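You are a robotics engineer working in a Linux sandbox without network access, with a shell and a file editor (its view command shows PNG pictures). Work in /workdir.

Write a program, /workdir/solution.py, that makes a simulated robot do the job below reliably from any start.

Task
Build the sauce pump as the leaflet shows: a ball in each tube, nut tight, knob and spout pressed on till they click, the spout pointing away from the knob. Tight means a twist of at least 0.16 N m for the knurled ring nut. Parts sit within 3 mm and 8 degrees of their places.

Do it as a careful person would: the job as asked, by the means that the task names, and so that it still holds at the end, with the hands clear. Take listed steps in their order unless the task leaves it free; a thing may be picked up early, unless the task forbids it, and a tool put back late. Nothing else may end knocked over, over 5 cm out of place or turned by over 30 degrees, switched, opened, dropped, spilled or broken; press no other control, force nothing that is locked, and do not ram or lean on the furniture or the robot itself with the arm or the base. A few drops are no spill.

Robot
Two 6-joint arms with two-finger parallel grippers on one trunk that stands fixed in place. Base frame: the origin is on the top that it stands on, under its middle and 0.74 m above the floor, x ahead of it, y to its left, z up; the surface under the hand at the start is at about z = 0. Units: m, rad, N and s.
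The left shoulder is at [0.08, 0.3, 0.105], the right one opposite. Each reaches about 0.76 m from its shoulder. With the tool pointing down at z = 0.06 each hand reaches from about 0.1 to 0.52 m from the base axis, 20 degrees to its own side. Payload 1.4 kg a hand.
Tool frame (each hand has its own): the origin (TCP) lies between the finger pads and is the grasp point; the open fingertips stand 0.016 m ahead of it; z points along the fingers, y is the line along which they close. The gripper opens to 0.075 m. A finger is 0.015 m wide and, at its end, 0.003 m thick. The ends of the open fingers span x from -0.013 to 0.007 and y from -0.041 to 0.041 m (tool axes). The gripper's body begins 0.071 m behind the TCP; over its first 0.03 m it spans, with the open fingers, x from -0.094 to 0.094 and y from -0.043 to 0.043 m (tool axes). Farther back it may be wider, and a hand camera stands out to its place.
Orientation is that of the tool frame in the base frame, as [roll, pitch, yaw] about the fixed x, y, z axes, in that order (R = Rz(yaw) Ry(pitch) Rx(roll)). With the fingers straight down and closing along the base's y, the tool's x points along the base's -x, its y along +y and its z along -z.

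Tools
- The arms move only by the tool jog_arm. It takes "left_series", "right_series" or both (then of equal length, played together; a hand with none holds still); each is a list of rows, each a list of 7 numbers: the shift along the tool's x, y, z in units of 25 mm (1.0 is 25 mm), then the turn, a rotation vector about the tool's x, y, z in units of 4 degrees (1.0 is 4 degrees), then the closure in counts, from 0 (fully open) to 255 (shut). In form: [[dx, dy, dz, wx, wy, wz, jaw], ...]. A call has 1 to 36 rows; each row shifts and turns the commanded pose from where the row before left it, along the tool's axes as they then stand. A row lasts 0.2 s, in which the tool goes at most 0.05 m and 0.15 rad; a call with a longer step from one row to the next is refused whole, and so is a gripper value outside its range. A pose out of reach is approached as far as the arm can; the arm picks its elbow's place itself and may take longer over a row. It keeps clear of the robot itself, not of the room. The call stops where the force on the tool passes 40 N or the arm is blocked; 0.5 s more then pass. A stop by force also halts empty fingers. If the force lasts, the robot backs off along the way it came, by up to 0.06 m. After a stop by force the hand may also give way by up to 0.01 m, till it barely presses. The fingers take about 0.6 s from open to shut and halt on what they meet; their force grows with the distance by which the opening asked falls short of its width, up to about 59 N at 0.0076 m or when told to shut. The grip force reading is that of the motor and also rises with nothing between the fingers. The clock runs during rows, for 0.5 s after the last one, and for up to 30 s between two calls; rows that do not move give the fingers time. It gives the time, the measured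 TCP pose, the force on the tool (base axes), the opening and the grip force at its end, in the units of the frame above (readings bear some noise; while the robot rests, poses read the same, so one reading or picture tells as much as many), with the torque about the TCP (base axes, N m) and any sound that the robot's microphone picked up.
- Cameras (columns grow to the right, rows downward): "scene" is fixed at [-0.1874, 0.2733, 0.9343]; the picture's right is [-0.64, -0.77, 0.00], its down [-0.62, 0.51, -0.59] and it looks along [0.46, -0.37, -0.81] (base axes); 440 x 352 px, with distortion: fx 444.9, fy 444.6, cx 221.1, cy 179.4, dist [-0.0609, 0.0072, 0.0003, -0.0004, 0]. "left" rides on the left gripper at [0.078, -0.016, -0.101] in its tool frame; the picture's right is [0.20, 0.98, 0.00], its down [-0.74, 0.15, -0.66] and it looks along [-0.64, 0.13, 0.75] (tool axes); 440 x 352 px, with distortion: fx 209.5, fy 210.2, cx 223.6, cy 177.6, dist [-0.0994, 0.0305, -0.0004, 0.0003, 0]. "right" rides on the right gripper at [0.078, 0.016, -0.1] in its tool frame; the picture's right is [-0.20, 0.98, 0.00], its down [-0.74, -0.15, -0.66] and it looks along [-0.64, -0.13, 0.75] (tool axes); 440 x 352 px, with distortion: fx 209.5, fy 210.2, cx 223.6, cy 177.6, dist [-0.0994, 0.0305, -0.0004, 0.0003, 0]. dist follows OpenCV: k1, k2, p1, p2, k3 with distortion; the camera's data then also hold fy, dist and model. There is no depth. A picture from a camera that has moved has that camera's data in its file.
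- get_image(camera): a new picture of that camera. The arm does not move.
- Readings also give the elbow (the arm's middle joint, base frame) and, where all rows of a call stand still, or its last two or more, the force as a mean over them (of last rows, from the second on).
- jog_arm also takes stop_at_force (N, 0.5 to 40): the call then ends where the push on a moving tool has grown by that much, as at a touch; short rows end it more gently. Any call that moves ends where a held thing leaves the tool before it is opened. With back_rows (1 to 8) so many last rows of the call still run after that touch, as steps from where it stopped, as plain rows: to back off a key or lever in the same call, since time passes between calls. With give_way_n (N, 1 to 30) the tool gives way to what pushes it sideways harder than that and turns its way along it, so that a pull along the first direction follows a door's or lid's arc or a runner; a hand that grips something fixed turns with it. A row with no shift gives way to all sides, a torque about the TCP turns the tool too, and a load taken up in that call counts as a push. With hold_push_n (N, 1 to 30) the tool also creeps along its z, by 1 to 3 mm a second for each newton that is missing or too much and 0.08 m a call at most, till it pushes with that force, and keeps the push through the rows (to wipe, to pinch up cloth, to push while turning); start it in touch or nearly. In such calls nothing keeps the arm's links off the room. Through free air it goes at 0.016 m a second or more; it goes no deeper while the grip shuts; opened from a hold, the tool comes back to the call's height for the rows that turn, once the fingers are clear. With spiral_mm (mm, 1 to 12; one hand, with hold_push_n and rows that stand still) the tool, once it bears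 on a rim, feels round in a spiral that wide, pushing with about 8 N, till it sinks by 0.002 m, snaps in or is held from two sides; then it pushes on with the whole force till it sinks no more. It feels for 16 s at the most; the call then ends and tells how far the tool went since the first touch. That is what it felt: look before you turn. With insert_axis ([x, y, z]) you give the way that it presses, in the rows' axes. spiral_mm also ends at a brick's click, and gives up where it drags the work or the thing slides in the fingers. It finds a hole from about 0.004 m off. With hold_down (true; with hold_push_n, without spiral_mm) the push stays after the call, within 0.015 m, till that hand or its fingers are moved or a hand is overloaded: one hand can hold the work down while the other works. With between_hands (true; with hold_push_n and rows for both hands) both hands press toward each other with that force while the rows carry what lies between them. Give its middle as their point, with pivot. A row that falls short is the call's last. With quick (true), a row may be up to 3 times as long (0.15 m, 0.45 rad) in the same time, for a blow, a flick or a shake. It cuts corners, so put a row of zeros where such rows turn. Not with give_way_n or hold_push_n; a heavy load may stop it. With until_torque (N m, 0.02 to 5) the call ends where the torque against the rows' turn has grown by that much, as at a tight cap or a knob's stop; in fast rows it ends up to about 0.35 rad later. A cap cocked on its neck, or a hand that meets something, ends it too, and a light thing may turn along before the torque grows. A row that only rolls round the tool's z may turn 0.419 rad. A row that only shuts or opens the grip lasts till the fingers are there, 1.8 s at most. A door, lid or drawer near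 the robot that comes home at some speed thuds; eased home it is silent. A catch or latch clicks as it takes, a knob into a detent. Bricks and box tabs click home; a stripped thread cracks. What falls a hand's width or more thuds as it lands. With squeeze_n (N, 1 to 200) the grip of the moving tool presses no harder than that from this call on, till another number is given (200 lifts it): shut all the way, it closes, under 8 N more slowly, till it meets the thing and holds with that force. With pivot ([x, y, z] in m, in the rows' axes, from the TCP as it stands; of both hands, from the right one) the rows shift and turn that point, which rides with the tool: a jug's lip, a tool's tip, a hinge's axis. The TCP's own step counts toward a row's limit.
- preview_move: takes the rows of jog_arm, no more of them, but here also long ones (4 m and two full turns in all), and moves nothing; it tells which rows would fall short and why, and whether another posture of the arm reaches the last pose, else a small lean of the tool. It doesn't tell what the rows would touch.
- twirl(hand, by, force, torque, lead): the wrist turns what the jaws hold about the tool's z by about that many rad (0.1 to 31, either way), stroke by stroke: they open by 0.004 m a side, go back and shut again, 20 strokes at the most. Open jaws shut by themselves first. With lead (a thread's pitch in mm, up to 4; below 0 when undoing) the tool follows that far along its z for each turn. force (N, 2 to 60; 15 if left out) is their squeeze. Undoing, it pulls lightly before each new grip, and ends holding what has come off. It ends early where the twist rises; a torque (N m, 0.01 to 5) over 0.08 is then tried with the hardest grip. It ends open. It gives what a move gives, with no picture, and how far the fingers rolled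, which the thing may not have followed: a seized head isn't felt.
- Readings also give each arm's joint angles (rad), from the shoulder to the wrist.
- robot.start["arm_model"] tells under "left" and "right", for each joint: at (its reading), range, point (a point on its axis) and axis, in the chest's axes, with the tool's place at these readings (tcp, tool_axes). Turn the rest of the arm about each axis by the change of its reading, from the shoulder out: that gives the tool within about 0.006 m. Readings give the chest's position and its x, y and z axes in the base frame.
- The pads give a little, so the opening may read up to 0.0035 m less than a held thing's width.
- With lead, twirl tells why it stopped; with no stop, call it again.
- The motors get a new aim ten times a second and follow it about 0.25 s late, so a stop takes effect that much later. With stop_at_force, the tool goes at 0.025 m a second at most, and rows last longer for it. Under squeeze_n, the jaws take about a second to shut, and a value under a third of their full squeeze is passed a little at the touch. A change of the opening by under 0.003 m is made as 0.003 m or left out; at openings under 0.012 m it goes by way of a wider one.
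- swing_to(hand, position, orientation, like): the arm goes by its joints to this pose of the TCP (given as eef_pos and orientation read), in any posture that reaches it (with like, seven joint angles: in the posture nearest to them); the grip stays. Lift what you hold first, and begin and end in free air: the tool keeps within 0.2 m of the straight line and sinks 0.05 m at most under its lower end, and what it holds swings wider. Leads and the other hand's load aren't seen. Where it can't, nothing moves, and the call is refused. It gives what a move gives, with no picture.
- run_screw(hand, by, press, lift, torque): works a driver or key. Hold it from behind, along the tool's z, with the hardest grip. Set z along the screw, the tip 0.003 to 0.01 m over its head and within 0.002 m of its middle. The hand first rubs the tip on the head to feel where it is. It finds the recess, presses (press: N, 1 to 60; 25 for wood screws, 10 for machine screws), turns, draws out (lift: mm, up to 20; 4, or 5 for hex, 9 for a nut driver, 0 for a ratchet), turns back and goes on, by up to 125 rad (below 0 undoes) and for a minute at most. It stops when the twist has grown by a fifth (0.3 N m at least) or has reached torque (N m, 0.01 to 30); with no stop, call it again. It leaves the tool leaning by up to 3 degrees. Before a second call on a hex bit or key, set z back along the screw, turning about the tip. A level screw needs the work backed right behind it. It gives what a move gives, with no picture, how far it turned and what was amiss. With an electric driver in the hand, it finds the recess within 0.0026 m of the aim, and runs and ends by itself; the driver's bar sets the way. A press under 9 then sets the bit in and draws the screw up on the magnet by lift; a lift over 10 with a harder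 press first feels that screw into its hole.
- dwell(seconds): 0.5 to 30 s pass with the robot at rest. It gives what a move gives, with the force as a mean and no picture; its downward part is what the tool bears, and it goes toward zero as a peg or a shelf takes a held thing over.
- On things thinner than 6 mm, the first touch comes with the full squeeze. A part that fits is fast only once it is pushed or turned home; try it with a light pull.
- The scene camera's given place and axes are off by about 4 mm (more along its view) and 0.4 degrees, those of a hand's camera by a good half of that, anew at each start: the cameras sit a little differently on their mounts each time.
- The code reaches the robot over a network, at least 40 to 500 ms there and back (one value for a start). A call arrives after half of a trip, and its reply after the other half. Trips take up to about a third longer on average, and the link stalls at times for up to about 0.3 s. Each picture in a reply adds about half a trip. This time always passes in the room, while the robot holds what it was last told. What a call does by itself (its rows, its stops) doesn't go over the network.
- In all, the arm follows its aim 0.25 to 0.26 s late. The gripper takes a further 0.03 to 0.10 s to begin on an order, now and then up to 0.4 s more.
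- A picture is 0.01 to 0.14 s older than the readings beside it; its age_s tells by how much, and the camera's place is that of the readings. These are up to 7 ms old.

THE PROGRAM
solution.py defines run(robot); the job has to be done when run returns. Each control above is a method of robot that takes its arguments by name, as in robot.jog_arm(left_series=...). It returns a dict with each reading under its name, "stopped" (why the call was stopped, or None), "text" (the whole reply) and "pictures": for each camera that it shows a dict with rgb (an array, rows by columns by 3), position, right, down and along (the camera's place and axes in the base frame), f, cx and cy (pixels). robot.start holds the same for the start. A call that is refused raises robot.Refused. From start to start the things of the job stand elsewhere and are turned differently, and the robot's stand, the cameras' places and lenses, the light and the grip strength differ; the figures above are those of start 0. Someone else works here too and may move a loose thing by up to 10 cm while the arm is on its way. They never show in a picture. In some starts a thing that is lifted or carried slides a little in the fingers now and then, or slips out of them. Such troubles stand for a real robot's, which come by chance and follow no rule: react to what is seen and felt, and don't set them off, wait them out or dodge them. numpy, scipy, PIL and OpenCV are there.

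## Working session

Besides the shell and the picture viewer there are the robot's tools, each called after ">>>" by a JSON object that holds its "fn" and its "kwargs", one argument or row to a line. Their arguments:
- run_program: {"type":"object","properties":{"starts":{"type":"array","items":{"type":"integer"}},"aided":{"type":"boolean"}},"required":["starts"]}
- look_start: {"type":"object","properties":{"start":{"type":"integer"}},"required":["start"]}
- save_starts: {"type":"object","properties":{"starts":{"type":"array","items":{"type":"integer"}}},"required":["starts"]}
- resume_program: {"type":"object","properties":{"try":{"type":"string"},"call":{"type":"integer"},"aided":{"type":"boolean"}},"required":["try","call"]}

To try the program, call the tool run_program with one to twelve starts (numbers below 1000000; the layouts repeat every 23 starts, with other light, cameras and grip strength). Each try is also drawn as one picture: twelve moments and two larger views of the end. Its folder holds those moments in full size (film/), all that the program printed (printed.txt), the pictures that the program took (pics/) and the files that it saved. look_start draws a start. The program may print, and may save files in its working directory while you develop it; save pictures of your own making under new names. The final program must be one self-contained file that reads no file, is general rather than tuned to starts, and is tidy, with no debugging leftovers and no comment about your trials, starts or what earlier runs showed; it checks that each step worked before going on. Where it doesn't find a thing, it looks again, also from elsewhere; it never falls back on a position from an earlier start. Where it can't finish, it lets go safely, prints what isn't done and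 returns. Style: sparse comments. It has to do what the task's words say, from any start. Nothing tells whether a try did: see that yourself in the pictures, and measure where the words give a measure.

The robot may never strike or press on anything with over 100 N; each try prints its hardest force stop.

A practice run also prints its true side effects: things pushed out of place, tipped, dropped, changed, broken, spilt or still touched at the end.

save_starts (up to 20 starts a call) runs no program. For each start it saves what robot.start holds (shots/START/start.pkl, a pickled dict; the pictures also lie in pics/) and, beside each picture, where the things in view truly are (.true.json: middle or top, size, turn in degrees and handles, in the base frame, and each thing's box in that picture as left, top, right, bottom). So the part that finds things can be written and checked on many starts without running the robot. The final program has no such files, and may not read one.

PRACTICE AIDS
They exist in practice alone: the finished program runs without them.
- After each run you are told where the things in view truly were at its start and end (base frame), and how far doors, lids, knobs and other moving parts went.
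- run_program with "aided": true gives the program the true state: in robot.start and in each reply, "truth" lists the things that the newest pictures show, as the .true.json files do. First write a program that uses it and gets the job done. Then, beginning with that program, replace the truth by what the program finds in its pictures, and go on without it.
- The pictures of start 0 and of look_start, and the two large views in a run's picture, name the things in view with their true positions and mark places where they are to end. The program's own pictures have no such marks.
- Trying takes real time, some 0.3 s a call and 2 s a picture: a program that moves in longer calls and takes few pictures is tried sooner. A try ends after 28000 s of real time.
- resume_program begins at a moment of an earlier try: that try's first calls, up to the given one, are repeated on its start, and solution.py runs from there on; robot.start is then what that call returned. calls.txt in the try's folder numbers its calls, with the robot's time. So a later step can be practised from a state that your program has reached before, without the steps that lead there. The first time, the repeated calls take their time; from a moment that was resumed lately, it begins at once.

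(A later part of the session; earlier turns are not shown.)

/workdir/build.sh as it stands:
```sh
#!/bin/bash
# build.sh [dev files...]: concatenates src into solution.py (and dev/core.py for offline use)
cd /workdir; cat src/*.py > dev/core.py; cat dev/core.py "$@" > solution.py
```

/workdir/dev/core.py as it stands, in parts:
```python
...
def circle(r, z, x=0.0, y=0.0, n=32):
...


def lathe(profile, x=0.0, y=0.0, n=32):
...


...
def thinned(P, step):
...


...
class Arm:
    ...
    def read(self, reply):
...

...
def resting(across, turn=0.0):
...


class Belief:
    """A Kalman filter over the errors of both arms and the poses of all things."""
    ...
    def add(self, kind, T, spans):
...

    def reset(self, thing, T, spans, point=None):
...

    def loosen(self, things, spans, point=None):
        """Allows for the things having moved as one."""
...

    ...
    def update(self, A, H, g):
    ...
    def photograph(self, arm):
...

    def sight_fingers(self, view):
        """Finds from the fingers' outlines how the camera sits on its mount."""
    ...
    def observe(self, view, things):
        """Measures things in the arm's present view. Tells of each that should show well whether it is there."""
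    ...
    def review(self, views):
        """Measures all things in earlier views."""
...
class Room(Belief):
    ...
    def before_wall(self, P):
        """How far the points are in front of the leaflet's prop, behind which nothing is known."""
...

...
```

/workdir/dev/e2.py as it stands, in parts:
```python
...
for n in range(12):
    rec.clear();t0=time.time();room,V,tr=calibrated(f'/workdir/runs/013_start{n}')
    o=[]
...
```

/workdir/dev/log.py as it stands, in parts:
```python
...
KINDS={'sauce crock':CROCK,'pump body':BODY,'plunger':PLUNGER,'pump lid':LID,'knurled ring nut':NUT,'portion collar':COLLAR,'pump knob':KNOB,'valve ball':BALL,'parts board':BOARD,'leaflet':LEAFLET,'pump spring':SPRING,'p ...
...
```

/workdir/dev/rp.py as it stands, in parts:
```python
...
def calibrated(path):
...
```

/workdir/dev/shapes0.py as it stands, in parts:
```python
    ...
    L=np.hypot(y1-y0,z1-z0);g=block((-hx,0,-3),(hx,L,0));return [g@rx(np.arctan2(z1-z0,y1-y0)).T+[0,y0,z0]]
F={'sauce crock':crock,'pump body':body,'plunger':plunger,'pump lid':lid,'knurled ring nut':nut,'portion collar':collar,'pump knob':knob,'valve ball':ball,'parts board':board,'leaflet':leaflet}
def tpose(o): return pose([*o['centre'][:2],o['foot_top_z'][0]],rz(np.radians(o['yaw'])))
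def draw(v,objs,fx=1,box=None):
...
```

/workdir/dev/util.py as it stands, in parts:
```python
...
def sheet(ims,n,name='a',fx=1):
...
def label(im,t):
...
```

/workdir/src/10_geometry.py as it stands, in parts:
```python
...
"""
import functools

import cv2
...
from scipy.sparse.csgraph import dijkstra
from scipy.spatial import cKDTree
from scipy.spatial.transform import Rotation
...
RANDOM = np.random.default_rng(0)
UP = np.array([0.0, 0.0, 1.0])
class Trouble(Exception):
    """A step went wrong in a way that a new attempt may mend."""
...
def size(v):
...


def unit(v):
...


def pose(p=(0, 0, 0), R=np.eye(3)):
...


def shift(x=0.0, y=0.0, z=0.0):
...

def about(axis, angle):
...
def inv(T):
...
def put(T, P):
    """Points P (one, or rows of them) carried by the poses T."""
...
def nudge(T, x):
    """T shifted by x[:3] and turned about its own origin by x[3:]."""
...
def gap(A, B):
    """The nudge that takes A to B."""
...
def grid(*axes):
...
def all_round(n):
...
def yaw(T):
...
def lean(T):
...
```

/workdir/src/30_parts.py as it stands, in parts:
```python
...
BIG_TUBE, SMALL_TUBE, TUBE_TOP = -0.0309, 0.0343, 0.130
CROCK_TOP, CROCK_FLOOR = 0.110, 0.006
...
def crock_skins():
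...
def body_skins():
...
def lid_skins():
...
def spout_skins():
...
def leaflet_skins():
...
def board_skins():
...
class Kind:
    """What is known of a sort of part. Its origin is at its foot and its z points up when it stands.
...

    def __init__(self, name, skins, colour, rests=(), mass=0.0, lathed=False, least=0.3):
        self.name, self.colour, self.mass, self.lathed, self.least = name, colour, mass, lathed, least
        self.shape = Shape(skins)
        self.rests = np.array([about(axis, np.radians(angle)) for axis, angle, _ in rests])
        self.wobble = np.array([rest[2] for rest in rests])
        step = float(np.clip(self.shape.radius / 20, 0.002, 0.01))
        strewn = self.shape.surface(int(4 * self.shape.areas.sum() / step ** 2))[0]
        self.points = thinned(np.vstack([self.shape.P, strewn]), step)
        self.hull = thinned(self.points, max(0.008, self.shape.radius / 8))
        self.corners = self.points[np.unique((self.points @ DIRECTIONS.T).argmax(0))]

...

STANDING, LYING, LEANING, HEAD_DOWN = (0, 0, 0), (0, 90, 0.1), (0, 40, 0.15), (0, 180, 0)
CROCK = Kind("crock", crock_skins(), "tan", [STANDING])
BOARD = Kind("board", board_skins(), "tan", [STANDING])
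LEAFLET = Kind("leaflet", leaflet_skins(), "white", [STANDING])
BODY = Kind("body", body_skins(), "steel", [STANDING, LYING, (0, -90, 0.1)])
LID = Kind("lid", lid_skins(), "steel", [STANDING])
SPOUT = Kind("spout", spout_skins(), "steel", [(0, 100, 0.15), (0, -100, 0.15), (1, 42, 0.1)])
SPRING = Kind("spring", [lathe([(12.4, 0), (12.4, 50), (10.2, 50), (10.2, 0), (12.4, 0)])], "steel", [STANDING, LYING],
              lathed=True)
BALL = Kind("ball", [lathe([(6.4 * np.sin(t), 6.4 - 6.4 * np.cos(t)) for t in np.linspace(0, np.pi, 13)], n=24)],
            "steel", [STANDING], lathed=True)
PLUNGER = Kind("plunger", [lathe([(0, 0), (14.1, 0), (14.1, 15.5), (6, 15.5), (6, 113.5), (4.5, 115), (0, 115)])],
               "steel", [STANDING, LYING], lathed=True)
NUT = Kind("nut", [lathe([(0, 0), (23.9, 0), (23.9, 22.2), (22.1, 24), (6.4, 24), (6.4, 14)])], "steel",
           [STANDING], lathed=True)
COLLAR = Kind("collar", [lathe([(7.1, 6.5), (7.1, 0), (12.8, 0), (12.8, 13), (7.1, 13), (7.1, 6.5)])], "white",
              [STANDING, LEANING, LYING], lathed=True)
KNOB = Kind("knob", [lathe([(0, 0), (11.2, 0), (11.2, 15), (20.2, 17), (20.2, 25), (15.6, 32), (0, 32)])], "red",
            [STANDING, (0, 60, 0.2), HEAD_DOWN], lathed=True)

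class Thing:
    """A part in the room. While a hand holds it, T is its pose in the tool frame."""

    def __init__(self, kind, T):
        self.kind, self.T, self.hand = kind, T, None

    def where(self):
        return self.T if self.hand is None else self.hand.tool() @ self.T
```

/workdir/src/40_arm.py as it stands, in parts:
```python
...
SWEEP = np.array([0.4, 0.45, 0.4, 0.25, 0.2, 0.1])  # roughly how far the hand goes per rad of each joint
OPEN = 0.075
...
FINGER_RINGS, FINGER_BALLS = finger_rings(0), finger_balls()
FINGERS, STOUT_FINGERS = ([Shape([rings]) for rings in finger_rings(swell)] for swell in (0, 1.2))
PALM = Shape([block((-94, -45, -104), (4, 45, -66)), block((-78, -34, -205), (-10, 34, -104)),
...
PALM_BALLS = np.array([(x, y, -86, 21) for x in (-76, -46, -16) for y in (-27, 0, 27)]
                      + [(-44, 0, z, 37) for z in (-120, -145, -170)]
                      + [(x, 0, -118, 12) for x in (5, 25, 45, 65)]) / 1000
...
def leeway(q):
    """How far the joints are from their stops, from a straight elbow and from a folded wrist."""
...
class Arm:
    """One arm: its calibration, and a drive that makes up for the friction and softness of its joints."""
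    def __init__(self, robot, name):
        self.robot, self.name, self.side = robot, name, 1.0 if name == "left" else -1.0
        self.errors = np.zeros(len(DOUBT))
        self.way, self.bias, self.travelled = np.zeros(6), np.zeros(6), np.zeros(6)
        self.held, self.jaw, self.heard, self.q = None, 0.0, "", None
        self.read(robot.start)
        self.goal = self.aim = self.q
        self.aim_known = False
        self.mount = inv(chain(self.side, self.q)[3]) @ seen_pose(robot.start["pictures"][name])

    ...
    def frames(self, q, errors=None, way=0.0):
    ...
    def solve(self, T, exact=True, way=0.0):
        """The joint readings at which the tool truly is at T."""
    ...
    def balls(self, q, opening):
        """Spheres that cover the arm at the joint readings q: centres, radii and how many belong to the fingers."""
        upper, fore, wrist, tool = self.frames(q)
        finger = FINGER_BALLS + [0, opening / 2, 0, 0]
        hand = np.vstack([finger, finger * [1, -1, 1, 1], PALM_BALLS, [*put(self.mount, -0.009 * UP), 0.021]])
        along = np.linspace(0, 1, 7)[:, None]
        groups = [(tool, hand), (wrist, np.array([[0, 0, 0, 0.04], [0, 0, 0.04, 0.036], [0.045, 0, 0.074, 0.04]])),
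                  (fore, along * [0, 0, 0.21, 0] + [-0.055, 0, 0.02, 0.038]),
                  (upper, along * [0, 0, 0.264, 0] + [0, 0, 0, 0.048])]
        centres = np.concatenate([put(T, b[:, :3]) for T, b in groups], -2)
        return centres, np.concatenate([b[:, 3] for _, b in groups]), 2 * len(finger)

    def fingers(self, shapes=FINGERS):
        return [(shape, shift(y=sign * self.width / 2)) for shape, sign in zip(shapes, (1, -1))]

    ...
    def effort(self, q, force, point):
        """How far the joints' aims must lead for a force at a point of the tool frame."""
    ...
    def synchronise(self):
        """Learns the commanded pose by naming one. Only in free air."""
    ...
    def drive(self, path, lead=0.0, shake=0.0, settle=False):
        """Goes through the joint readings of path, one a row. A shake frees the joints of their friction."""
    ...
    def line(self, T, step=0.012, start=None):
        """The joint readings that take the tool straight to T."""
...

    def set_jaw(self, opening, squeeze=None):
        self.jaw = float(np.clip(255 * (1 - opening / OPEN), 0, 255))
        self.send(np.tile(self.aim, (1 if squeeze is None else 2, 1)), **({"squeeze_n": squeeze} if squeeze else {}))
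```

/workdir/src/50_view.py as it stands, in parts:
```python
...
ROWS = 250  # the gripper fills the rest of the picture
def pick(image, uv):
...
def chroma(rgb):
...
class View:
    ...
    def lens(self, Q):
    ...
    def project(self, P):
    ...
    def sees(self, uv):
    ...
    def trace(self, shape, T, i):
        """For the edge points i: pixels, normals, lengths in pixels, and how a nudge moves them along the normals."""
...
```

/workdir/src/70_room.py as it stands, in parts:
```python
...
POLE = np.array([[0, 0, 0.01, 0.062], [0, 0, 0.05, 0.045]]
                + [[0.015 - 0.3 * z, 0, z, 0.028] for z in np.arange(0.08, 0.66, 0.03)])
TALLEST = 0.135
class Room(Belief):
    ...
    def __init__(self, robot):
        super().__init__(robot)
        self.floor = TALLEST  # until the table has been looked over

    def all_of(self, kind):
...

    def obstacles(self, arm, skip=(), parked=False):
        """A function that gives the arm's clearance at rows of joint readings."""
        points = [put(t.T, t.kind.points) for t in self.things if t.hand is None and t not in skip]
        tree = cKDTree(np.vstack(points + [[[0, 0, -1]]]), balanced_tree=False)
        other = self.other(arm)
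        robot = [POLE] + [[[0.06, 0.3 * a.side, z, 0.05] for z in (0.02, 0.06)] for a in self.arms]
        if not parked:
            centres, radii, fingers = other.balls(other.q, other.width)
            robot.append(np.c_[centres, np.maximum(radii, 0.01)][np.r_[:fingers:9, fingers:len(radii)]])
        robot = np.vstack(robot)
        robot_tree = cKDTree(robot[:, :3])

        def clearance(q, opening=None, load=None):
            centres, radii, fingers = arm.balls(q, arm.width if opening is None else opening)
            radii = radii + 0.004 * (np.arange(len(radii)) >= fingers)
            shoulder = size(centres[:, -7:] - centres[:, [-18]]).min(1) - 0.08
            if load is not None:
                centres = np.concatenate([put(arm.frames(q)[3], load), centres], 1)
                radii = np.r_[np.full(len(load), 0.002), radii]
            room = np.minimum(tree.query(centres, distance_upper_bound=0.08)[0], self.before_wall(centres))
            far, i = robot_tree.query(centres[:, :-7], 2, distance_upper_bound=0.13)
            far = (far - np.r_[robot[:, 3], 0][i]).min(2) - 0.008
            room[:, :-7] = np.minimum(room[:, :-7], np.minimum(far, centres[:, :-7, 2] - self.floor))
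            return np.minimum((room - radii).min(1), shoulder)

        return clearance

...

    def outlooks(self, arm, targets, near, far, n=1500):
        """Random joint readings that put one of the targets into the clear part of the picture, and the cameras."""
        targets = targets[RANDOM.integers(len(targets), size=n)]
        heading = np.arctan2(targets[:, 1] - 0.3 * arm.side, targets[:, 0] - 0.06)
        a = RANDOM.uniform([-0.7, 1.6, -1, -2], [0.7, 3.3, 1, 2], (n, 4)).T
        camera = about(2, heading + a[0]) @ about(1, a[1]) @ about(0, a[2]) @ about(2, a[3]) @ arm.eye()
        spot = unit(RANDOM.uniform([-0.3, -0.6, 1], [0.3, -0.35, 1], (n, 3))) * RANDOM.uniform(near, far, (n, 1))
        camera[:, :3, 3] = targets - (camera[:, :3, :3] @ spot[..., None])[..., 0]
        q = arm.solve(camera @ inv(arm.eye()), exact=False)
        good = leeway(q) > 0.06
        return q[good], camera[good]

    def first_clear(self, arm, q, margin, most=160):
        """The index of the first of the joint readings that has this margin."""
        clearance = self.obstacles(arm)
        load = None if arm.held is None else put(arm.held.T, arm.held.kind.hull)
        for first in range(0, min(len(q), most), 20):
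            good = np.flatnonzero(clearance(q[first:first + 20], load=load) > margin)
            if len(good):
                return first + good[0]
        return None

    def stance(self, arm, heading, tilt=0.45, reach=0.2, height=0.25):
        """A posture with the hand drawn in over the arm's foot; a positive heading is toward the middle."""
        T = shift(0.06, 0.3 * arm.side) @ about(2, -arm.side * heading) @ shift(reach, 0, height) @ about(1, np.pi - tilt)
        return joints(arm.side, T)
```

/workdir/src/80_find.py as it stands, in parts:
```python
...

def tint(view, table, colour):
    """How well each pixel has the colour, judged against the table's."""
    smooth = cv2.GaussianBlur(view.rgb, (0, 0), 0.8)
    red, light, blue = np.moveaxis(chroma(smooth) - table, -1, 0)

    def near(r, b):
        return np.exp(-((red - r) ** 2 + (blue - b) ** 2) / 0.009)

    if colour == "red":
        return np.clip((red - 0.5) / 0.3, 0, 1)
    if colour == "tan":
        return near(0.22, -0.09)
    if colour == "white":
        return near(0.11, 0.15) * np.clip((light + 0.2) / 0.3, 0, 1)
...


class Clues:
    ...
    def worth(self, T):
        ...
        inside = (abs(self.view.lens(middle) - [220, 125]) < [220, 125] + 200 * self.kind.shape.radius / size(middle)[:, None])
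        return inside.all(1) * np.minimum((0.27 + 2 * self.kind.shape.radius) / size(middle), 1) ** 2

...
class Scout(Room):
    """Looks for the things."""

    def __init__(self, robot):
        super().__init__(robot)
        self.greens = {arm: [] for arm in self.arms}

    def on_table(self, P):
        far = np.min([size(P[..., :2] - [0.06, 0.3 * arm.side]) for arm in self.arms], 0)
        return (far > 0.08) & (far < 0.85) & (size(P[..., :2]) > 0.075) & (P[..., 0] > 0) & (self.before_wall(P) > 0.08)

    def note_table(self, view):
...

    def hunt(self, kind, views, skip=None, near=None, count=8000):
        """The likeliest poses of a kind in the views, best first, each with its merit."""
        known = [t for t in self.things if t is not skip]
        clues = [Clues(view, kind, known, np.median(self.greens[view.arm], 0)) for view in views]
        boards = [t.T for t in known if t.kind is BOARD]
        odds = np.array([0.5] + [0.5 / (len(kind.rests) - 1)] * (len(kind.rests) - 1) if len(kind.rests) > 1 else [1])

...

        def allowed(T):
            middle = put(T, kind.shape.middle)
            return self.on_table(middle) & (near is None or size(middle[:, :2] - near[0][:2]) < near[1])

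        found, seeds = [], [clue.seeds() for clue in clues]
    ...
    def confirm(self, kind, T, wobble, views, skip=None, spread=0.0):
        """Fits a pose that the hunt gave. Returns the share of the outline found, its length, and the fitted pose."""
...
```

```bash
cd /workdir && sed -i 's/(far < 0.85)/(far < 0.7)/' src/80_find.py && ./build.sh && cd dev && cat > h1.py <<'E'
from rp import *
import sys,time
def terr(kind,T,tr):
    c=put(T,kind.shape.middle)
    return min([size(c[:2]-o['centre'][:2]) for o in tr if KINDS[o['name']] is kind]+[9])*1000
for n in map(int,sys.argv[1:]):
    room,V,tr=calibrated(f'/workdir/runs/013_start{n}')
    sc=Scout(room.robot);sc.things=[t for t in room.things if t.kind in (CROCK,BOARD,LEAFLET)];sc.arms=room.arms;sc.greens={a:[] for a in room.arms}
    for v in V: sc.note_table(v)
    out=[]
    for kind in (KNOB,LID,BODY,SPOUT,PLUNGER,NUT,COLLAR,COLLAR,SPRING,BALL,BALL):
        c=sc.hunt(kind,V)
        r=[(m,*sc.confirm(kind,T,w,V)) for m,T,w in c[:4]]
        r.sort(key=lambda r:-r[1]*max(r[0],.01)**.5)
        bad=[x for x in r if terr(kind,x[3],tr)>8]
        if not r: out.append(kind.name+' none');continue
        m,s,l,T=r[0]
        out.append(f'{kind.name[:4]} {m:.1f}/{s*100:.0f}'+(f' WRONG{terr(kind,T,tr):.0f}' if terr(kind,T,tr)>8 else f'({bad[0][0]:.1f}/{bad[0][1]*100:.0f})' if bad else ''))
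        if terr(kind,T,tr)<8: sc.things.append(Thing(kind,T))
    print(n,' '.join(out),flush=True)
E
export OMP_NUM_THREADS=1 OPENBLAS_NUM_THREADS=1; python h1.py 0 1 2 3 4 5 > /tmp/a & python h1.py 6 7 8 9 10 11 > /tmp/b; wait; cat /tmp/a /tmp/b
```

```text
0 knob 2.9/63 lid 2.2/53 body 2.7/64(1.2/31) spou 2.2/43 plun 2.6/71(1.6/22) nut 2.7/65 coll 2.5/74 coll 2.0/76(1.0/7) spri 1.9/43 ball 1.4/52(0.4/26) ball 0.8/46(0.4/28)
1 knob 3.4/58 lid 3.2/74 body 2.8/64(1.1/36) spou 2.1/31 plun 2.2/59(1.2/20) nut 2.2/63 coll 3.3/66 coll 2.6/63 spri 1.8/42 ball 1.7/40(0.5/16) ball 0.4/30 WRONG178
2 knob 4.3/63 lid 0.6/47 WRONG571 body 0.4/27(0.4/22) spou 1.4/43 plun 1.4/46 nut 2.4/56(0.8/31) coll 4.3/67 coll 1.9/58 spri 2.0/45 ball 1.2/50 ball 0.4/29 WRONG217
3 knob 3.4/59 lid 2.8/55 body 2.9/65(0.9/24) spou 1.4/51(1.0/17) plun 3.9/68(1.1/28) nut 2.0/63 coll 2.3/72 coll 2.0/67 spri 1.6/39(1.0/30) ball 1.7/42 ball 0.8/51(0.5/24)
4 knob 3.3/55 lid 2.9/66 body 3.3/65(0.9/37) spou 1.7/36(0.9/14) plun 3.3/63 nut 4.1/66 coll 3.1/72 coll 2.1/62 spri 1.6/36 ball 0.7/41 ball 0.6/31(0.3/16)
5 knob 4.0/58 lid 3.2/53 body 3.2/64(1.3/30) spou 1.7/31 plun 3.1/67 nut 3.9/70 coll 3.2/73 coll 2.3/66 spri 2.1/46 ball 1.6/37 ball 0.7/33(0.5/24)
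6 knob 4.9/60 lid 2.5/57 body 3.3/69(1.3/40) spou 2.6/44 plun 3.4/63(1.2/24) nut 3.1/60 coll 2.7/70 coll 2.5/73 spri 0.9/33 WRONG581 ball 0.8/50(0.5/26) ball 0.5/39(0.5/26)
7 knob 3.1/57 lid 2.7/63 body 3.7/74 spou 2.7/41 plun 2.9/67(1.5/24) nut 3.4/64 coll 1.7/80 coll 2.0/62 spri 2.1/41(1.0/23) ball 1.6/57(0.5/16) ball 0.4/36(0.6/27)
8 knob 3.0/56 lid 2.2/30 WRONG1109 body 2.0/55(1.3/35) spou 1.2/39(0.8/16) plun 3.1/61(1.5/30) nut 3.7/60 coll 3.6/70 coll 2.8/59 spri 1.3/35(0.9/31) ball 1.5/34 ball 0.8/36(0.6/23)
9 knob 3.2/68 lid 2.8/57 body 3.0/58 spou 1.0/19 WRONG404 plun 2.5/63(1.4/32) nut 4.8/56 coll 2.4/72 coll 1.9/81 spri 1.0/39(1.1/25) ball 0.8/54(0.5/28) ball 0.6/55(0.5/27)
10 knob 3.3/58 lid 2.6/63(2.5/29) body 2.9/68 spou 0.9/12 WRONG369 plun 3.4/65(1.7/12) nut 2.4/65 coll 2.1/81 coll 2.6/69 spri 1.7/37 ball 2.1/54(1.5/47) ball 1.5/47 WRONG82
11 knob 4.2/63 lid 2.3/59(2.2/28) body 2.8/56 spou 2.6/38 plun 3.5/61(1.6/20) nut 3.8/58 coll 1.8/55 coll 1.5/59(0.7/39) spri 2.1/42 ball 0.5/38(0.4/29) ball 0.4/28 WRONG253
```

```bash
cd /workdir && python - <<'E'
s=open('src/80_find.py').read()
a=s.index('        self.greens = {arm'); b=s.index('    def hunt(')
s=s[:a]+'''        self.views, self.table, self.rim = [], {}, None

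    def on_table(self, P):
        far = np.min([size(P[..., :2] - [0.06, 0.3 * arm.side]) for arm in self.arms], 0)
        inside = (P[..., :2] @ self.rim[:, :2].T + self.rim[:, 2]).max(-1) < -0.01
        return inside & (far > 0.08) & (size(P[..., :2]) > 0.075) & (self.before_wall(P) > 0.08)

    def note_table(self):
        """Learns the table's colour in each camera, and from that how far the table goes."""
        middle = (abs(CELLS[:, :2] - [0.3, 0]) < [0.2, 0.45]).all(1)
        seen = [(v, v.sees(v.project(CELLS)) & (size(CELLS - v.T[:3, 3]) < 0.9), chroma(pick(v.rgb, v.project(CELLS))))
                for v in self.views]
        for arm in {v.arm for v in self.views}:
            self.table[arm] = np.median(np.vstack([c[ok & middle] for v, ok, c in seen if v.arm is arm]), 0)
        votes = sum(ok * np.where(size((c - self.table[v.arm])[:, ::2]) < 0.07, 1, -1) for v, ok, c in seen)
        top = cv2.morphologyEx(np.uint8(votes > 0).reshape(len(np.unique(CELLS[:, 0])), -1), cv2.MORPH_OPEN, np.ones((3, 3)))
        self.rim = ConvexHull(CELLS[(top.ravel() > 0) | middle, :2]).equations

'''+s[b:]
s=s.replace("np.median(self.greens[view.arm], 0)","self.table[view.arm]")
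s=s.replace("def tint(","CELLS = grid(np.arange(-0.1, 0.95, 0.02), np.arange(-0.9, 0.9, 0.02), [0])\n\n\ndef tint(",1)
open('src/80_find.py','w').write(s)
s=open('src/10_geometry.py').read()
s=s.replace("import cKDTree","import ConvexHull, cKDTree")
open('src/10_geometry.py','w').write(s)
s=open('dev/h1.py').read()
s=s.replace(";sc.greens={a:[] for a in room.arms}\n    for v in V: sc.note_table(v)",";sc.views=V;sc.note_table()")
s=s.replace("        if terr(kind,T,tr)<8: sc","""        if terr(kind,T,tr)>8:
            for c in [put(T,kind.shape.middle)]+[np.array(o['centre']) for o in tr if KINDS[o['name']] is kind and not any(size(t.T[:2,3]-o['centre'][:2])<.01 for t in sc.things if t.kind is kind)][:1]:
                half=kind.shape.radius*1.2+.015
                S=sorted([v for v in V if v.sees(v.project(c))],key=lambda v:size(c-v.T[:3,3]))
                for v in (S+[None]*3)[:3]:
                    if v is None: ims.append(np.zeros((150,150,3),np.uint8));continue
                    u=v.project(c);r=half*v.f[0]/put(inv(v.T),c)[2];k=150/(2*r)
                    ims.append(label(cv2.warpAffine(v.rgb,np.array([[k,0,75-k*u[0]],[0,k,75-k*u[1]]]),(150,150),flags=cv2.INTER_CUBIC),f"{n} {kind.name} {c[0]:.2f} {c[1]:.2f}"))
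        if terr(kind,T,tr)<8: sc""")
s=s.replace("for n in map(int,sys.argv[1:]):","ims=[]\nfor n in map(int,sys.argv[2:]):")+"if ims: sheet(ims,12,sys.argv[1])\n"
open('dev/h1.py','w').write(s)
E
./build.sh; cd dev; export OMP_NUM_THREADS=1 OPENBLAS_NUM_THREADS=1; python h1.py a 0 1 2 3 4 5 > /tmp/a & python h1.py b 6 7 8 9 10 11 > /tmp/b; wait; cat /tmp/a /tmp/b; python -c "
import cv2,numpy as np;cv2.imwrite('../v/a.png',np.vstack([cv2.imread('../v/a.png'),cv2.imread('../v/b.png')]))"
```

```text
0 knob 2.8/63 lid 2.0/53 body 2.9/64(0.9/31) spou 2.5/42 plun 2.6/71(1.3/31) nut 2.7/65 coll 2.3/75 coll 2.1/42(0.6/29) spri 1.9/43 ball 1.4/53(0.4/26) ball 0.9/46(0.4/28)
1 knob 3.4/57 lid 3.2/74 body 3.1/64(1.1/42) spou 2.5/35 plun 2.4/59(1.3/23) nut 2.1/62 coll 3.5/66 coll 2.9/63 spri 1.7/41 ball 1.7/41(0.6/16) ball 0.4/19 WRONG180
2 knob 4.1/63 lid 0.7/33(0.7/27) body 0.3/30 WRONG340 spou 1.3/37 plun 1.0/46(0.8/25) nut 2.4/56(0.7/30) coll 4.4/67 coll 1.9/56 spri 1.9/43 ball 1.2/49 ball 0.4/28 WRONG261
3 knob 3.3/58 lid 2.7/55 body 2.9/65(0.8/34) spou 1.3/51(1.0/20) plun 4.0/68(1.1/26) nut 2.0/63 coll 2.3/72 coll 2.0/67 spri 1.7/38(1.0/29) ball 1.6/43 ball 0.8/50(0.5/24)
4 knob 3.2/56 lid 2.9/68 body 3.0/66(1.0/37) spou 1.4/37(1.1/18) plun 3.1/64 nut 4.2/66 coll 3.2/72 coll 2.1/61 spri 1.7/37 ball 0.7/40 ball 0.6/28(0.3/26)
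5 knob 4.0/58 lid 3.5/65 body 3.3/63(1.2/33) spou 2.3/35 plun 3.2/66 nut 3.8/71 coll 3.1/73 coll 2.5/66 spri 2.1/46 ball 1.6/35 ball 0.7/33(0.5/21)
6 knob 5.1/60 lid 2.2/49 body 3.0/69(1.1/40) spou 2.2/41 plun 3.3/61(1.0/30) nut 3.1/60 coll 2.6/72 coll 2.6/71 spri 0.7/35(0.7/25) ball 0.8/50(0.5/33) ball 0.5/40(0.5/32)
7 knob 3.1/57 lid 2.7/63 body 3.5/74 spou 2.4/41 plun 2.9/67(1.2/18) nut 3.5/64 coll 1.7/80 coll 1.9/62 spri 2.3/42(0.8/31) ball 1.6/57(0.6/18) ball 0.4/31(0.6/16)
8 knob 3.1/55 lid 2.2/58 body 1.9/55 spou 1.0/39(0.7/17) plun 3.0/60(0.9/20) nut 3.7/61 coll 3.6/70 coll 2.8/59 spri 1.3/36(0.9/28) ball 1.6/36 ball 0.8/37(0.5/36)
9 knob 3.2/68 lid 2.7/57 body 2.7/58 spou 1.1/21 WRONG535 plun 2.4/63(1.0/25) nut 4.7/56 coll 2.9/67 coll 1.9/82 spri 1.0/40 ball 0.8/54 ball 0.7/56(0.5/32)
10 knob 3.5/60 lid 2.5/62 body 2.8/69 spou 1.5/53(1.1/14) plun 3.5/65 nut 2.4/65 coll 2.1/82 coll 2.6/69 spri 1.8/37 ball 2.1/54 ball 1.1/58
11 knob 4.3/63 lid 2.3/58(1.5/23) body 2.6/56 spou 2.7/39 plun 3.4/60(1.0/14) nut 3.9/58 coll 1.5/61 coll 1.8/55 spri 2.2/42 ball 0.5/36(0.4/25) ball 0.4/21 WRONG254
```

View /workdir/v/a.png

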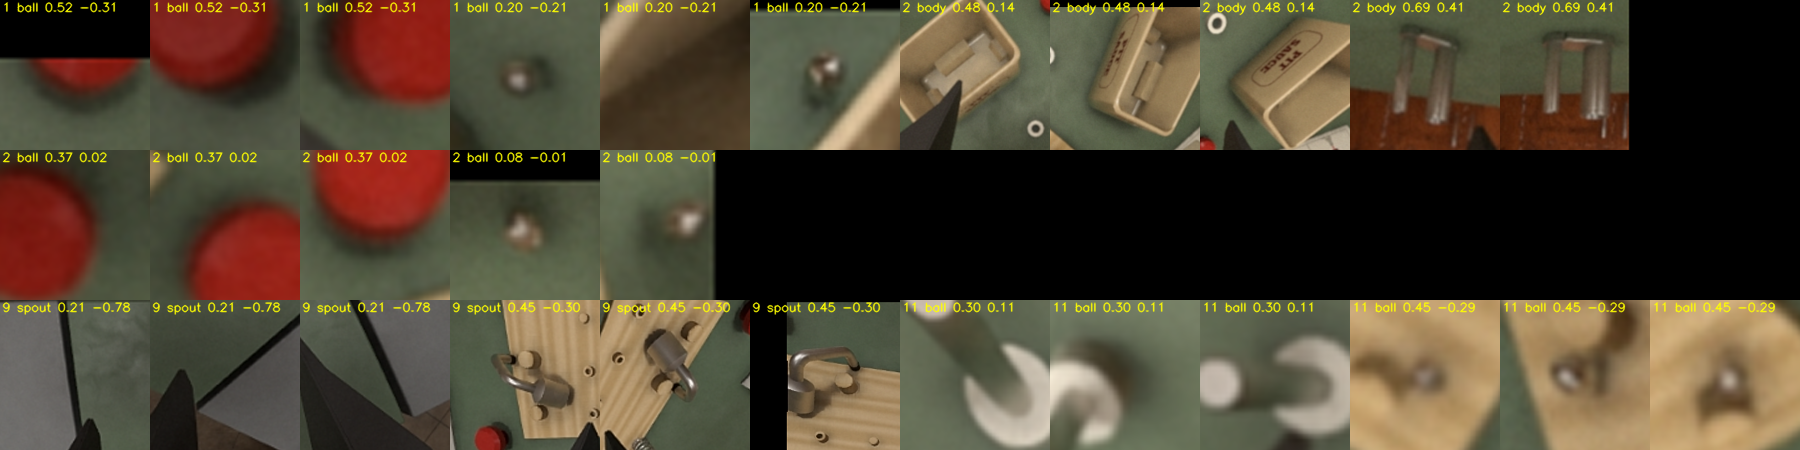

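```bash
cd /workdir && python - <<'E'
s=open('src/80_find.py').read()
s=s.replace('''            return self.on_table(middle) & (near is None or size(middle[:, :2] - near[0][:2]) < near[1])
''','''            good = self.on_table(middle) & (taken.query(middle[:, :2], distance_upper_bound=0.004)[0] > 0.004)
            return good & (near is None or size(middle[:, :2] - near[0][:2]) < near[1])
''')
s=s.replace('''        odds = np.array([0.5]''','''        taken = cKDTree(np.vstack([POLE[:1, :2]] + [put(t.where(), t.kind.points)[:, :2] for t in known if t.kind is not BOARD]))
        odds = np.array([0.5]''')
s=s.replace("np.minimum((0.27 + 2 * self.kind.shape.radius) / size(middle), 1) ** 2","np.minimum((0.27 + 2 * self.kind.shape.radius) / size(middle), 1.15) ** 2")
s=s.rstrip()+'''

    def best_guess(self, kind, views, skip=None, near=None, spread=0.0, count=8000):
        """Merit, share of the outline found, pose and wobble of the best find."""
        finds = [(0.0, 0.0, None, 0.0)]
        for score, T, wobble in self.hunt(kind, views, skip, near, count)[:3]:
            support, length, fitted = self.confirm(kind, T, wobble, views, skip, spread)
            if score > 0 and length > 30:
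                finds.append((score, support, T if spread else fitted, wobble))
        return max(finds, key=lambda find: find[0] * find[1] ** 2)

    def rest(self, thing, T, across):
        """Takes a thing to lie on the table or the board, at about T."""
        kind = thing.kind
        if kind.lathed and kind.flips and T[2, 2] < 0:
            T = T @ about(0, np.pi) @ shift(z=-2 * kind.shape.middle[2])
        turn = 0.0 if kind.lathed else across / kind.shape.radius
        if lean(T) < 0.12:
            T = shift(T[0, 3], T[1, 3], 0.01 * (T[2, 3] > 0.005)) @ about(2, yaw(T))
            spans = resting(across, turn) if kind.shape.radius > 0.035 else [across, across, 0.001, 0.01, 0.01, 0]
            self.reset(thing, T, spans)
        else:
            self.reset(thing, T, np.repeat([across, across / kind.shape.radius], 3), put(T, kind.shape.middle))

    def look(self, arm, focus=None):
        """Takes a picture and measures all that shows in it. Tells whether the thing in focus is there."""
        view = self.photograph(arm)
        if arm.held is not None:
            self.loosen([arm.held], [0.0003, 0.0001, 0.0003, 0.005, 0.01, 0.005], np.zeros(3))
        apart = [t for t in self.things if t is focus or t.hand is not None]
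        seen = self.observe(view, [t for t in self.things if t not in apart])
        for thing in apart:
            seen.update(self.observe(view, [thing]))
        for thing, there in seen.items():
            thing.missed = 0 if there else thing.missed + 1
        self.views = self.views[-39:] + [view]
        return seen.get(focus)

    def coverage(self, view, cameras, cells):
        """How well cameras like that of the view, at these poses, show the cells."""
        Q, eye = put(inv(cameras), cells), cameras[..., None, :3, 3]
        good = view.sees(view.lens(Q)) * np.minimum(0.27 / np.maximum(Q[..., 2], 0.01), 1) ** 2
        for crock in self.all_of(CROCK):
            for z in (0.03, 0.07, CROCK_TOP):
                P = put(inv(crock.T), cells + (eye - cells) * z / eye[..., 2:])
                good = good * (abs(P[..., :2]) > [0.08, 0.055]).any(-1)
        return good * np.minimum(unit(eye - cells)[..., 2] / 0.75, 1) ** 2

    def look_at(self, cells, need, near=0.24, far=0.4, arms=None):
        """Moves to where the cells show best, as weighted by their need, and looks."""
        options = []
        for arm in arms or [a for a in self.arms if a.usable]:
            q, cameras = self.outlooks(arm, cells[RANDOM.choice(len(cells), 300, p=need / need.sum())], near, far, 8000)
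            high = np.flatnonzero(arm.frames(q)[3][:, 2, 3] > self.floor + 0.04)[:300]
            gain = self.coverage(arm.first_view, cameras[high], cells) @ need
            gain *= (1 if arm.parked else 1.3) / (1 + 0.4 * size((q[high] - arm.q) * SWEEP))
            order = np.argsort(-gain)
            i = self.first_clear(arm, q[high[order]], 0.02, self.floor)
            if i is not None:
                options.append((gain[order[i]], arm, q[high[order[i]]]))
        if not options:
            raise Trouble("no camera gets a view")
        _, arm, q = max(options, key=lambda option: option[0])
        self.park(self.other(arm))
        self.travel(arm, q)
        self.look(arm)

    def explore(self, views, near=None, arms=None):
        """Looks at what the views have shown least of."""
        cells = CELLS[self.on_table(CELLS) & (self.before_wall(CELLS) > 0.15)]
        reach = np.min([size(cells[:, :2] - [0.06, 0.3 * a.side]) for a in arms or self.arms], 0)
        need = np.where((reach < 0.58) & (abs(cells[:, 1] + 0.12) < 0.54) & (cells[:, 0] > 0.07), 1, 0.05)
        if near is not None:
            need = np.exp(-(size(cells[:, :2] - near[0][:2]) / near[1]) ** 2)
        for view in views:
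            need = need * (1 - 0.6 * self.coverage(view, view.T, cells))
        most = np.argsort(-need)[:600]
        self.look_at(cells[most], need[most] + 1e-9, arms=arms)

    def locate(self, thing, since, near=None, tries=12):
        """Finds a loose thing in the views from the given one on, with more of them till it is sure."""
        kind = thing.kind
        for attempt in range(tries):
            views = self.views[self.views.index(since) if since in self.views else 0:]
            score, support, T, _ = self.best_guess(kind, views, thing, near, count=6000 if kind.lathed else 14000)
            if score > 1.25 and support > kind.least + 0.03:
                return self.rest(thing, T, 0.003)
            with contextlib.suppress(Trouble):
                if score > 0.3 and support > kind.least - 0.05 and attempt % 3 < 2:
                    hull = put(T, kind.corners)
                    self.look_at(hull, np.ones(len(hull)), 0.2 + kind.shape.radius, 0.3 + kind.shape.radius)
                else:
                    self.explore(views, near)
            if near is not None and attempt > 2:
                near = near[0], near[1] * 1.3
        raise Trouble(f"the {kind.name} is not to be found")

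    def landmark(self, kind, views):
        """Finds a large thing in a single view, for which the arm need not be calibrated."""
        finds = [(*self.best_guess(kind, [view], spread=0.015, count=2500), view) for view in views]
        score, support, T, _, view = max(finds, key=lambda find: find[0] * find[1] ** 2)
        if score > 0.15 and support > 0.42:
            self.add(kind, T, resting(0.03, 0.1))
            self.review([view])

    def look_round(self, arm):
        for heading, tilt in ((0, 0.8), (0.6, 0.8), (1.1, 0.6)):
            q = self.stance(arm, heading, tilt)
            if self.first_clear(arm, q[None], 0.02, self.floor) is not None:
                with contextlib.suppress(Trouble):
                    self.travel(arm, q)
                    self.views.append(self.photograph(arm))
                    if arm.first_view is None:
                        arm.first_view, arm.usable = self.views[-1], True
                        self.sight_fingers(arm.first_view)
                    self.note_table()
                    if not self.all_of(LEAFLET):
                        self.landmark(LEAFLET, self.views[-1:])
        self.park(arm)

    def survey(self):
        for arm in self.arms:
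            self.look_round(arm)
        tried = 0
        for _ in range(6):
            for kind in (CROCK, BOARD):
                if not self.all_of(kind):
                    self.landmark(kind, self.views[tried:])
            if self.all_of(CROCK) and self.all_of(BOARD):
                break
            tried = len(self.views)
            self.explore(self.views)
        self.review(self.views)
        self.note_table()
        for arm, count in zip(self.arms, (4, 8)):
            for _ in range(count * arm.usable):
                with contextlib.suppress(Trouble):
                    self.explore(self.views, arms=[arm])
        self.note_table()
        for kind in (KNOB, LID, BODY, PLUNGER, NUT, COLLAR, COLLAR, SPOUT, SPRING, BALL, BALL):
            self.locate(self.add(kind, shift(z=-1), resting(0)), None)
            if kind is BODY:
                self.review(self.views)


'''
open('src/80_find.py','w').write(s)

s=open('src/10_geometry.py').read()
s=s.replace("import functools\n","import contextlib\nimport functools\n")
open('src/10_geometry.py','w').write(s)

s=open('src/70_room.py').read()
a=s.index('    def obstacles('); b=s.index('    def outlooks(')
s=s[:a]+'''    def ground(self, P):
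        height = np.zeros(P.shape[:-1])
        for board in self.all_of(BOARD):
            height += 0.01 * (abs((P - board.T[:3, 3]) @ board.T[:3, :2]) < [0.127, 0.072]).all(-1)
        return height

    def obstacles(self, arm, skip=(), parked=False):
        """A function that gives the clearance of the arm and its load at rows of joint readings."""
        points = [put(t.T, t.kind.points) for t in self.things if t.hand is None and t not in skip]
        tree = cKDTree(np.vstack(points + [[[0, 0, -1]]]), balanced_tree=False)
        other = self.other(arm)
        robot = [POLE] + [[[0.06, 0.3 * a.side, z, 0.05] for z in (0.02, 0.06)] for a in self.arms]
        if not (parked and other.usable):
            centres, radii, fingers = other.balls(other.q, other.width)
            robot.append(np.c_[centres, np.maximum(radii, 0.01)][np.r_[:fingers:9, fingers:len(radii)]])
        robot = np.vstack(robot)
        robot_tree = cKDTree(robot[:, :3])

        def clearance(q, opening=None, load=None, floor=0.0, tips=0.0):
            """floor: a height to stay above. tips: how much nearer to the ground the fingers may come."""
            centres, radii, fingers = arm.balls(q, max(arm.width, arm.opening()) if opening is None else opening)
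            is_finger = np.arange(len(radii)) < fingers
            radii = radii + 0.004 * ~is_finger
            shoulder = size(centres[:, -7:] - centres[:, [-18]]).min(1) - 0.08
            height = centres[..., 2] - np.maximum(self.ground(centres) - tips * is_finger, np.c_[floor] - tips)
            if load is not None:
                carried = put(arm.frames(q)[3], load)
                centres, radii = np.concatenate([carried, centres], 1), np.r_[np.full(len(load), 0.002), radii]
                height = np.c_[carried[..., 2] - 0.5 * np.c_[floor], height]
            room = np.minimum(tree.query(centres, distance_upper_bound=0.08)[0], self.before_wall(centres))
            far, i = robot_tree.query(centres[:, :-7], 2, distance_upper_bound=0.13)
            far = (far - np.r_[robot[:, 3], 0][i]).min(2) - 0.008
            room[:, :-7] = np.minimum(room[:, :-7], np.minimum(far, height[:, :-7]))
            return np.minimum((room - radii).min(1), shoulder)

        return clearance

    def route(self, arm, goal, margin=0.018):
        """The corners of a short free way through random postures. Away from its ends it stays above all parts."""
        clearance, load = self.obstacles(arm), arm.load()
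        nodes = ends = np.array([arm.goal, goal])
        at_ends, end_points = clearance(ends, load=load) - 0.002, arm.frames(ends)[3][:, :3, 3]

        def free(q):
            need = np.minimum((at_ends + 0.15 * size((q[:, None] - ends) * SWEEP)).min(1), margin)
            away = size((arm.frames(q)[3][:, None, :3, 3] - end_points)[..., :2])
            floor = np.clip((end_points[:, 2] - 0.1 + 1.2 * away).min(1), 0, self.floor - 0.01)
            reachable = leeway(q) > min(0.02, leeway(ends).min() - 0.01)
            return (clearance(q, load=load, floor=floor) >= need) & reachable

        tested = {}
        for stray in (0, 0.12, 0.25, 0.45, 0.8):
            mix = np.clip(RANDOM.uniform(-0.3, 1.3, (90, 1)), 0, 1)
            q = ends[0] + mix * (ends[1] - ends[0]) + stray * RANDOM.normal([0, -0.9, 0, 0, 0, 0], 0.7, (90, 6))
            if not stray:
                q = (ends[:, None] - np.outer([0.12, 0.25, 0.4], [0, 1, 0, -0.2, 0, 0])).reshape(-1, 6)
            nodes = np.vstack([nodes, q[free(q)][:35]])
            cost = size((nodes[:, None] - nodes) * SWEEP) + 0.03
            for (a, b), ok in tested.items():
                cost[a, b] = cost[b, a] = cost[a, b] * ok
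            for _ in range(70):
                before, way = dijkstra(cost, indices=0, return_predecessors=True)[1], [1]
                if before[1] < 0:
                    break
                while way[0]:
                    way.insert(0, before[way[0]])
                for a, b in zip(way, way[1:]):
                    if (a, b) not in tested:
                        tested[a, b] = free(np.linspace(nodes[a], nodes[b], int(cost[a, b] / 0.012) + 2)).all()
                    if not tested[a, b]:
                        cost[a, b] = cost[b, a] = 0
                        break
                else:
                    return nodes[way]
        raise Trouble(f"the {arm.name} arm finds no free way")

    def travel(self, arm, goal, settle=False):
        if not arm.aim_known:
            arm.synchronise()
        corners, path = self.route(arm, goal), []
        speed = 1.0 if arm.held is None else 0.7
        for a, b in zip(corners, corners[1:]):
            rows = int(max(size((b - a) * SWEEP) / 0.05, size(b - a) / 0.15) / speed) + 1
            t = np.linspace(0, 1, rows + 2)[1:]
            path.append(a + np.outer(t - np.sin(2 * np.pi * t) / 14, b - a))
        arm.parked, arm.bias = False, arm.bias / 2
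        arm.drive(np.vstack(path), settle=settle)

    def park(self, arm):
        if arm.usable and not arm.parked:
            q = np.array([self.stance(arm, heading) for heading in (-0.4, 0, 0.4, 0.8)])
            self.travel(arm, q[self.first_clear(arm, q, 0.03) or 0])
            arm.parked = True

'''+s[b:]
a=s.index('    def first_clear('); b=s.index('    def stance(')
s=s[:a]+'''    def first_clear(self, arm, q, margin, floor=0.0):
        """The index of the first of the joint readings that has this margin, with the other arm parked."""
        clearance = self.obstacles(arm, parked=True)
        for first in range(0, min(len(q), 200), 20):
            good = np.flatnonzero(clearance(q[first:first + 20], load=arm.load(), floor=floor) > margin)
            if len(good):
                return first + good[0]
        return None

'''+s[b:]
s=s.replace('''    def __init__(self, robot):
        super().__init__(robot)
        self.floor = TALLEST  # until the table has been looked over

''','').replace("self.floor","TALLEST")
open('src/70_room.py','w').write(s)
s=open('src/80_find.py').read()
s=s.replace("self.floor","TALLEST")
open('src/80_find.py','w').write(s)

s=open('src/40_arm.py').read()
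s=s.replace("        self.aim_known = False\n        self.mount","        self.aim_known, self.usable, self.parked, self.first_view = False, False, False, None\n        self.mount")
s=s.replace('''        finger = FINGER_BALLS + [0, opening / 2, 0, 0]
        hand = np.vstack([finger, finger * [1, -1, 1, 1], PALM_BALLS''','''        finger = FINGER_BALLS + [0, opening / 2, 0, 0]
        hand = np.vstack([finger, finger * [1, -1, 1, 1], PALM_BALLS''')
s=s.replace('''    def fingers(self, shapes''','''    def opening(self):
        return OPEN * (1 - self.jaw / 255)

    def load(self):
        return None if self.held is None else put(self.held.T, self.held.kind.hull)

    def fingers(self, shapes''')
s=s.replace('''    def set_jaw(self''','''    def reach(self, T, tolerance=0.0007, step=0.012):
        """Goes straight to T, in free air, and makes up for what the joints fall short."""
        self.drive(self.line(T, step), settle=True)
        for _ in range(4):
            if size(gap(self.tool(), T)[:3]) < tolerance:
                break
            self.bias = np.clip(self.bias + 0.75 * (self.solve(T, way=self.way) - self.q), -0.05, 0.05)
            self.drive(self.goal, settle=True)

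    def set_jaw(self''')
open('src/40_arm.py','w').write(s)

s=open('src/30_parts.py').read()
s=s.replace("self.points = thinned(np.vstack([self.shape.P, strewn]), step)","self.points = np.vstack([thinned(self.shape.P, 0.002), thinned(strewn, step)])")
a=s.index('STANDING, LYING'); b=s.index('class Thing')
s=s[:a]+'''class Hold:
    """A place to grip: the fingers close across the z of its frame, or only along its y if it is flat.

    They may reach `below` under its origin; `deepest` is how far up the pads it may come.
    """

    def __init__(self, frame, width, below, deepest=0.0, cost=0.0, flat=False):
        self.frame, self.cost, self.flat = pose(frame[:3, 3] / 1000, frame[:3, :3]), cost, flat
        self.width, self.below, self.deepest = width / 1000, below / 1000, deepest / 1000


STANDING, LYING, LEANING, HEAD_DOWN = (0, 0, 0), (0, 90, 0.1), (0, 40, 0.15), (0, 180, 0)
CROCK = Kind("crock", crock_skins(), "tan", [STANDING])
BOARD = Kind("board", board_skins(), "tan", [STANDING])
LEAFLET = Kind("leaflet", leaflet_skins(), "white", [STANDING])
BODY = Kind("body", body_skins(), "steel", [STANDING, LYING, (0, -90, 0.1)], mass=0.25, squeeze=200,
            holds=[Hold(shift(-30.9, 0, 118), 36, 30), Hold(shift(34.3, 0, 118), 21.8, 30, cost=0.5)])
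LID = Kind("lid", lid_skins(), "steel", [STANDING], mass=0.12, squeeze=200,
           holds=[Hold(shift(x, y, 11), 2.4, 7.5, cost=abs(x) / 50, flat=True) for x in (-15, 0, 15) for y in (-49.8, 49.8)])
SPOUT = Kind("spout", spout_skins(), "steel", [(0, 100, 0.15), (0, -100, 0.15), (1, 42, 0.1)], mass=0.06, squeeze=200,
             least=0.25, holds=[Hold(shift(z=17), 30, 17, 2), Hold(shift(20, 0, 64) @ about(1, 1.43), 10.8, 99, 4, 1.5)])
SPRING = Kind("spring", [lathe([(12.4, 0), (12.4, 50), (10.2, 50), (10.2, 0), (12.4, 0)])], "steel", [STANDING, LYING],
              lathed=True, flips=True, squeeze=15, least=0.25, holds=[Hold(shift(z=40), 25, 12, 2)])
BALL = Kind("ball", [lathe([(6.4 * np.sin(t), 6.4 - 6.4 * np.cos(t)) for t in np.linspace(0, np.pi, 13)], n=24)],
            "steel", [STANDING], lathed=True, squeeze=20, least=0.25, holds=[Hold(shift(z=6.4), 12.8, 6.4)])
PLUNGER = Kind("plunger", [lathe([(0, 0), (14.1, 0), (14.1, 15.5), (6, 15.5), (6, 113.5), (4.5, 115), (0, 115)])],
               "steel", [STANDING, LYING], lathed=True, mass=0.08, squeeze=200,
               holds=[Hold(shift(z=102), 12, 30), Hold(shift(z=85), 12, 10, cost=0.5)])
NUT = Kind("nut", [lathe([(0, 0), (23.9, 0), (23.9, 22.2), (22.1, 24), (6.4, 24), (6.4, 14)])], "steel", [STANDING],
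           lathed=True, mass=0.06, squeeze=40, holds=[Hold(shift(z=13), 47.8, 12)])
COLLAR = Kind("collar", [lathe([(7.1, 6.5), (7.1, 0), (12.8, 0), (12.8, 13), (7.1, 13), (7.1, 6.5)])], "white",
              [STANDING, LEANING, LYING], lathed=True, flips=True, squeeze=20, holds=[Hold(shift(z=7.5), 25.6, 6.5)])
KNOB = Kind("knob", [lathe([(0, 0), (11.2, 0), (11.2, 15), (20.2, 17), (20.2, 25), (15.6, 32), (0, 32)])], "red",
            [STANDING, (0, 60, 0.2), HEAD_DOWN], lathed=True, squeeze=200, holds=[Hold(shift(z=21), 40.4, 18, 2)])


'''+s[b:]
s=s.replace("def __init__(self, name, skins, colour, rests=(), mass=0.0, lathed=False, least=0.3):\n        self.name, self.colour, self.mass, self.lathed, self.least = name, colour, mass, lathed, least\n","def __init__(self, name, skins, colour, rests, holds=(), mass=0.01, squeeze=0, lathed=False, flips=False, least=0.3):\n        self.name, self.colour, self.holds, self.mass, self.squeeze = name, colour, holds, mass, squeeze\n        self.lathed, self.flips, self.least = lathed, flips, least\n")
s=s.replace("self.kind, self.T, self.hand = kind, T, None","self.kind, self.T, self.hand, self.missed = kind, T, None, 0")
open('src/30_parts.py','w').write(s)
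E
cat > src/85_hands.py <<'E'
# ---------------------------------------------------------------- handling things

TIPS = np.array([[0.006, 0, 0.016], [-0.009, 0, 0.016], [-0.02, 0, 0]])
HOVER = 0.05


class Seat:
    """Where a part is to go: poses in the frame of a base thing, each with a cost.

    It comes down from `clear` above them and meets a close fit at `entry`, round the top of `guide` if there is one.
    """

    def __init__(self, base, T, entry, clear=None, cost=0.0, guide=None):
        self.base, self.T, self.entry, self.clear, self.guide = base, T, entry, clear or entry, guide
        self.cost = cost + np.zeros(len(T))

    def poses(self):
        return self.T if self.base is None else self.base.T @ self.T


class Grasps:
    """Ways to grip a kind that rests at T: the tool's poses in its frame, the holds and the costs."""

    def __init__(self, kind, T, ground):
        rows = []
        for hold in kind.holds:
            frame = T @ hold.frame
            level = np.arctan2(-frame[2, 1], -frame[2, 0]) if abs(frame[2, 2]) < 0.97 and not hold.flat else 0.0
            a = grid(level + all_round(2 if hold.flat else 24), np.radians(np.arange(-150, 151, 5 if hold.flat else 7.5)))
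            G = about(2, a[:, 0]) @ about(1, np.pi + a[:, 1]) @ shift(0.002)
            W = frame @ G
            down = np.maximum(-W[:, 2, 2], 0.1)
            depth = np.maximum((ground + 0.001 - put(W, TIPS)[..., 2].min(1)) / down, hold.deepest)
            depth = np.maximum(depth, (-hold.below - put(G, TIPS)[..., 2].min(1)) / np.maximum(-G[:, 2, 2], 0.3))
            swing = (np.cross(put(T, kind.shape.middle) - frame[:3, 3], UP) * W[:, :3, 1]).sum(1)
            cost = hold.cost + 1.5 * (1 - down) + 4 * abs(W[:, 2, 1]) + 150 * kind.mass * abs(swing) + (depth / 0.012) ** 4
            good = (down > 0.45) & (abs(W[:, 2, 1]) < 0.55) & (depth < 0.0135)
            rows.append(((hold.frame @ G @ shift(z=-depth))[good], cost[good], np.full(good.sum(), hold)))
        self.T, self.cost, self.holds = (np.concatenate(part) for part in zip(*rows))


def strain(arm, poses, least=0.05):
    """A cost for the arm's taking all of these poses of the tool, and its joint readings at the first."""
    q = np.array([arm.solve(T, exact=False) for T in poses])
    room = leeway(q).min(0)
    cost = 0.06 / np.maximum(room, 0.01) + 0.5 * (q[0, ..., 4] - np.pi / 2) ** 2 + 0.4 * q[0, ..., 1].clip(0) ** 2
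    return np.where(room > least, cost, np.inf), q


def over(T, height):
    return shift(z=height) @ T


class Hands(Scout):
    """Picks things up and puts them into their seats."""

    def pick_costs(self, arm, T, grasps, check=True):
        """The cost of each grasp of a thing at T, and the opening that it leaves room for."""
        W = T[..., None, :, :] @ grasps.T
        cost, q = strain(arm, [W, W @ shift(z=-HOVER), over(W, 0.03)])
        cost, opening = cost + grasps.cost, np.zeros(cost.shape)
        if check:
            clearance, best = self.obstacles(arm, parked=True), np.full(len(cost), np.inf)
            widths = np.array([hold.width for hold in grasps.holds])
            for width, spare in grid(np.unique(widths), [0.02, 0.012, 0.007]):
                i = np.flatnonzero(np.isfinite(cost) & (widths == width) & (best > 0.3))
                if len(i):
                    exact = arm.solve(W[i])
                    room = clearance(exact, width + spare, tips=0.008)
                    room = np.minimum(room, clearance((exact + q[1, i]) / 2, width + spare, tips=0.008))
                    tight = np.where(room > 0.001, 0.004 / np.maximum(room, 1e-4) - 0.4, np.inf)
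                    opening[i[tight < best[i]]] = width + spare
                    best[i] = np.minimum(best[i], tight)
            cost = cost + best
        return cost, opening

    def seat_costs(self, arm, seat, G, least=0.06):
        W = seat.poses()[:, None] @ G
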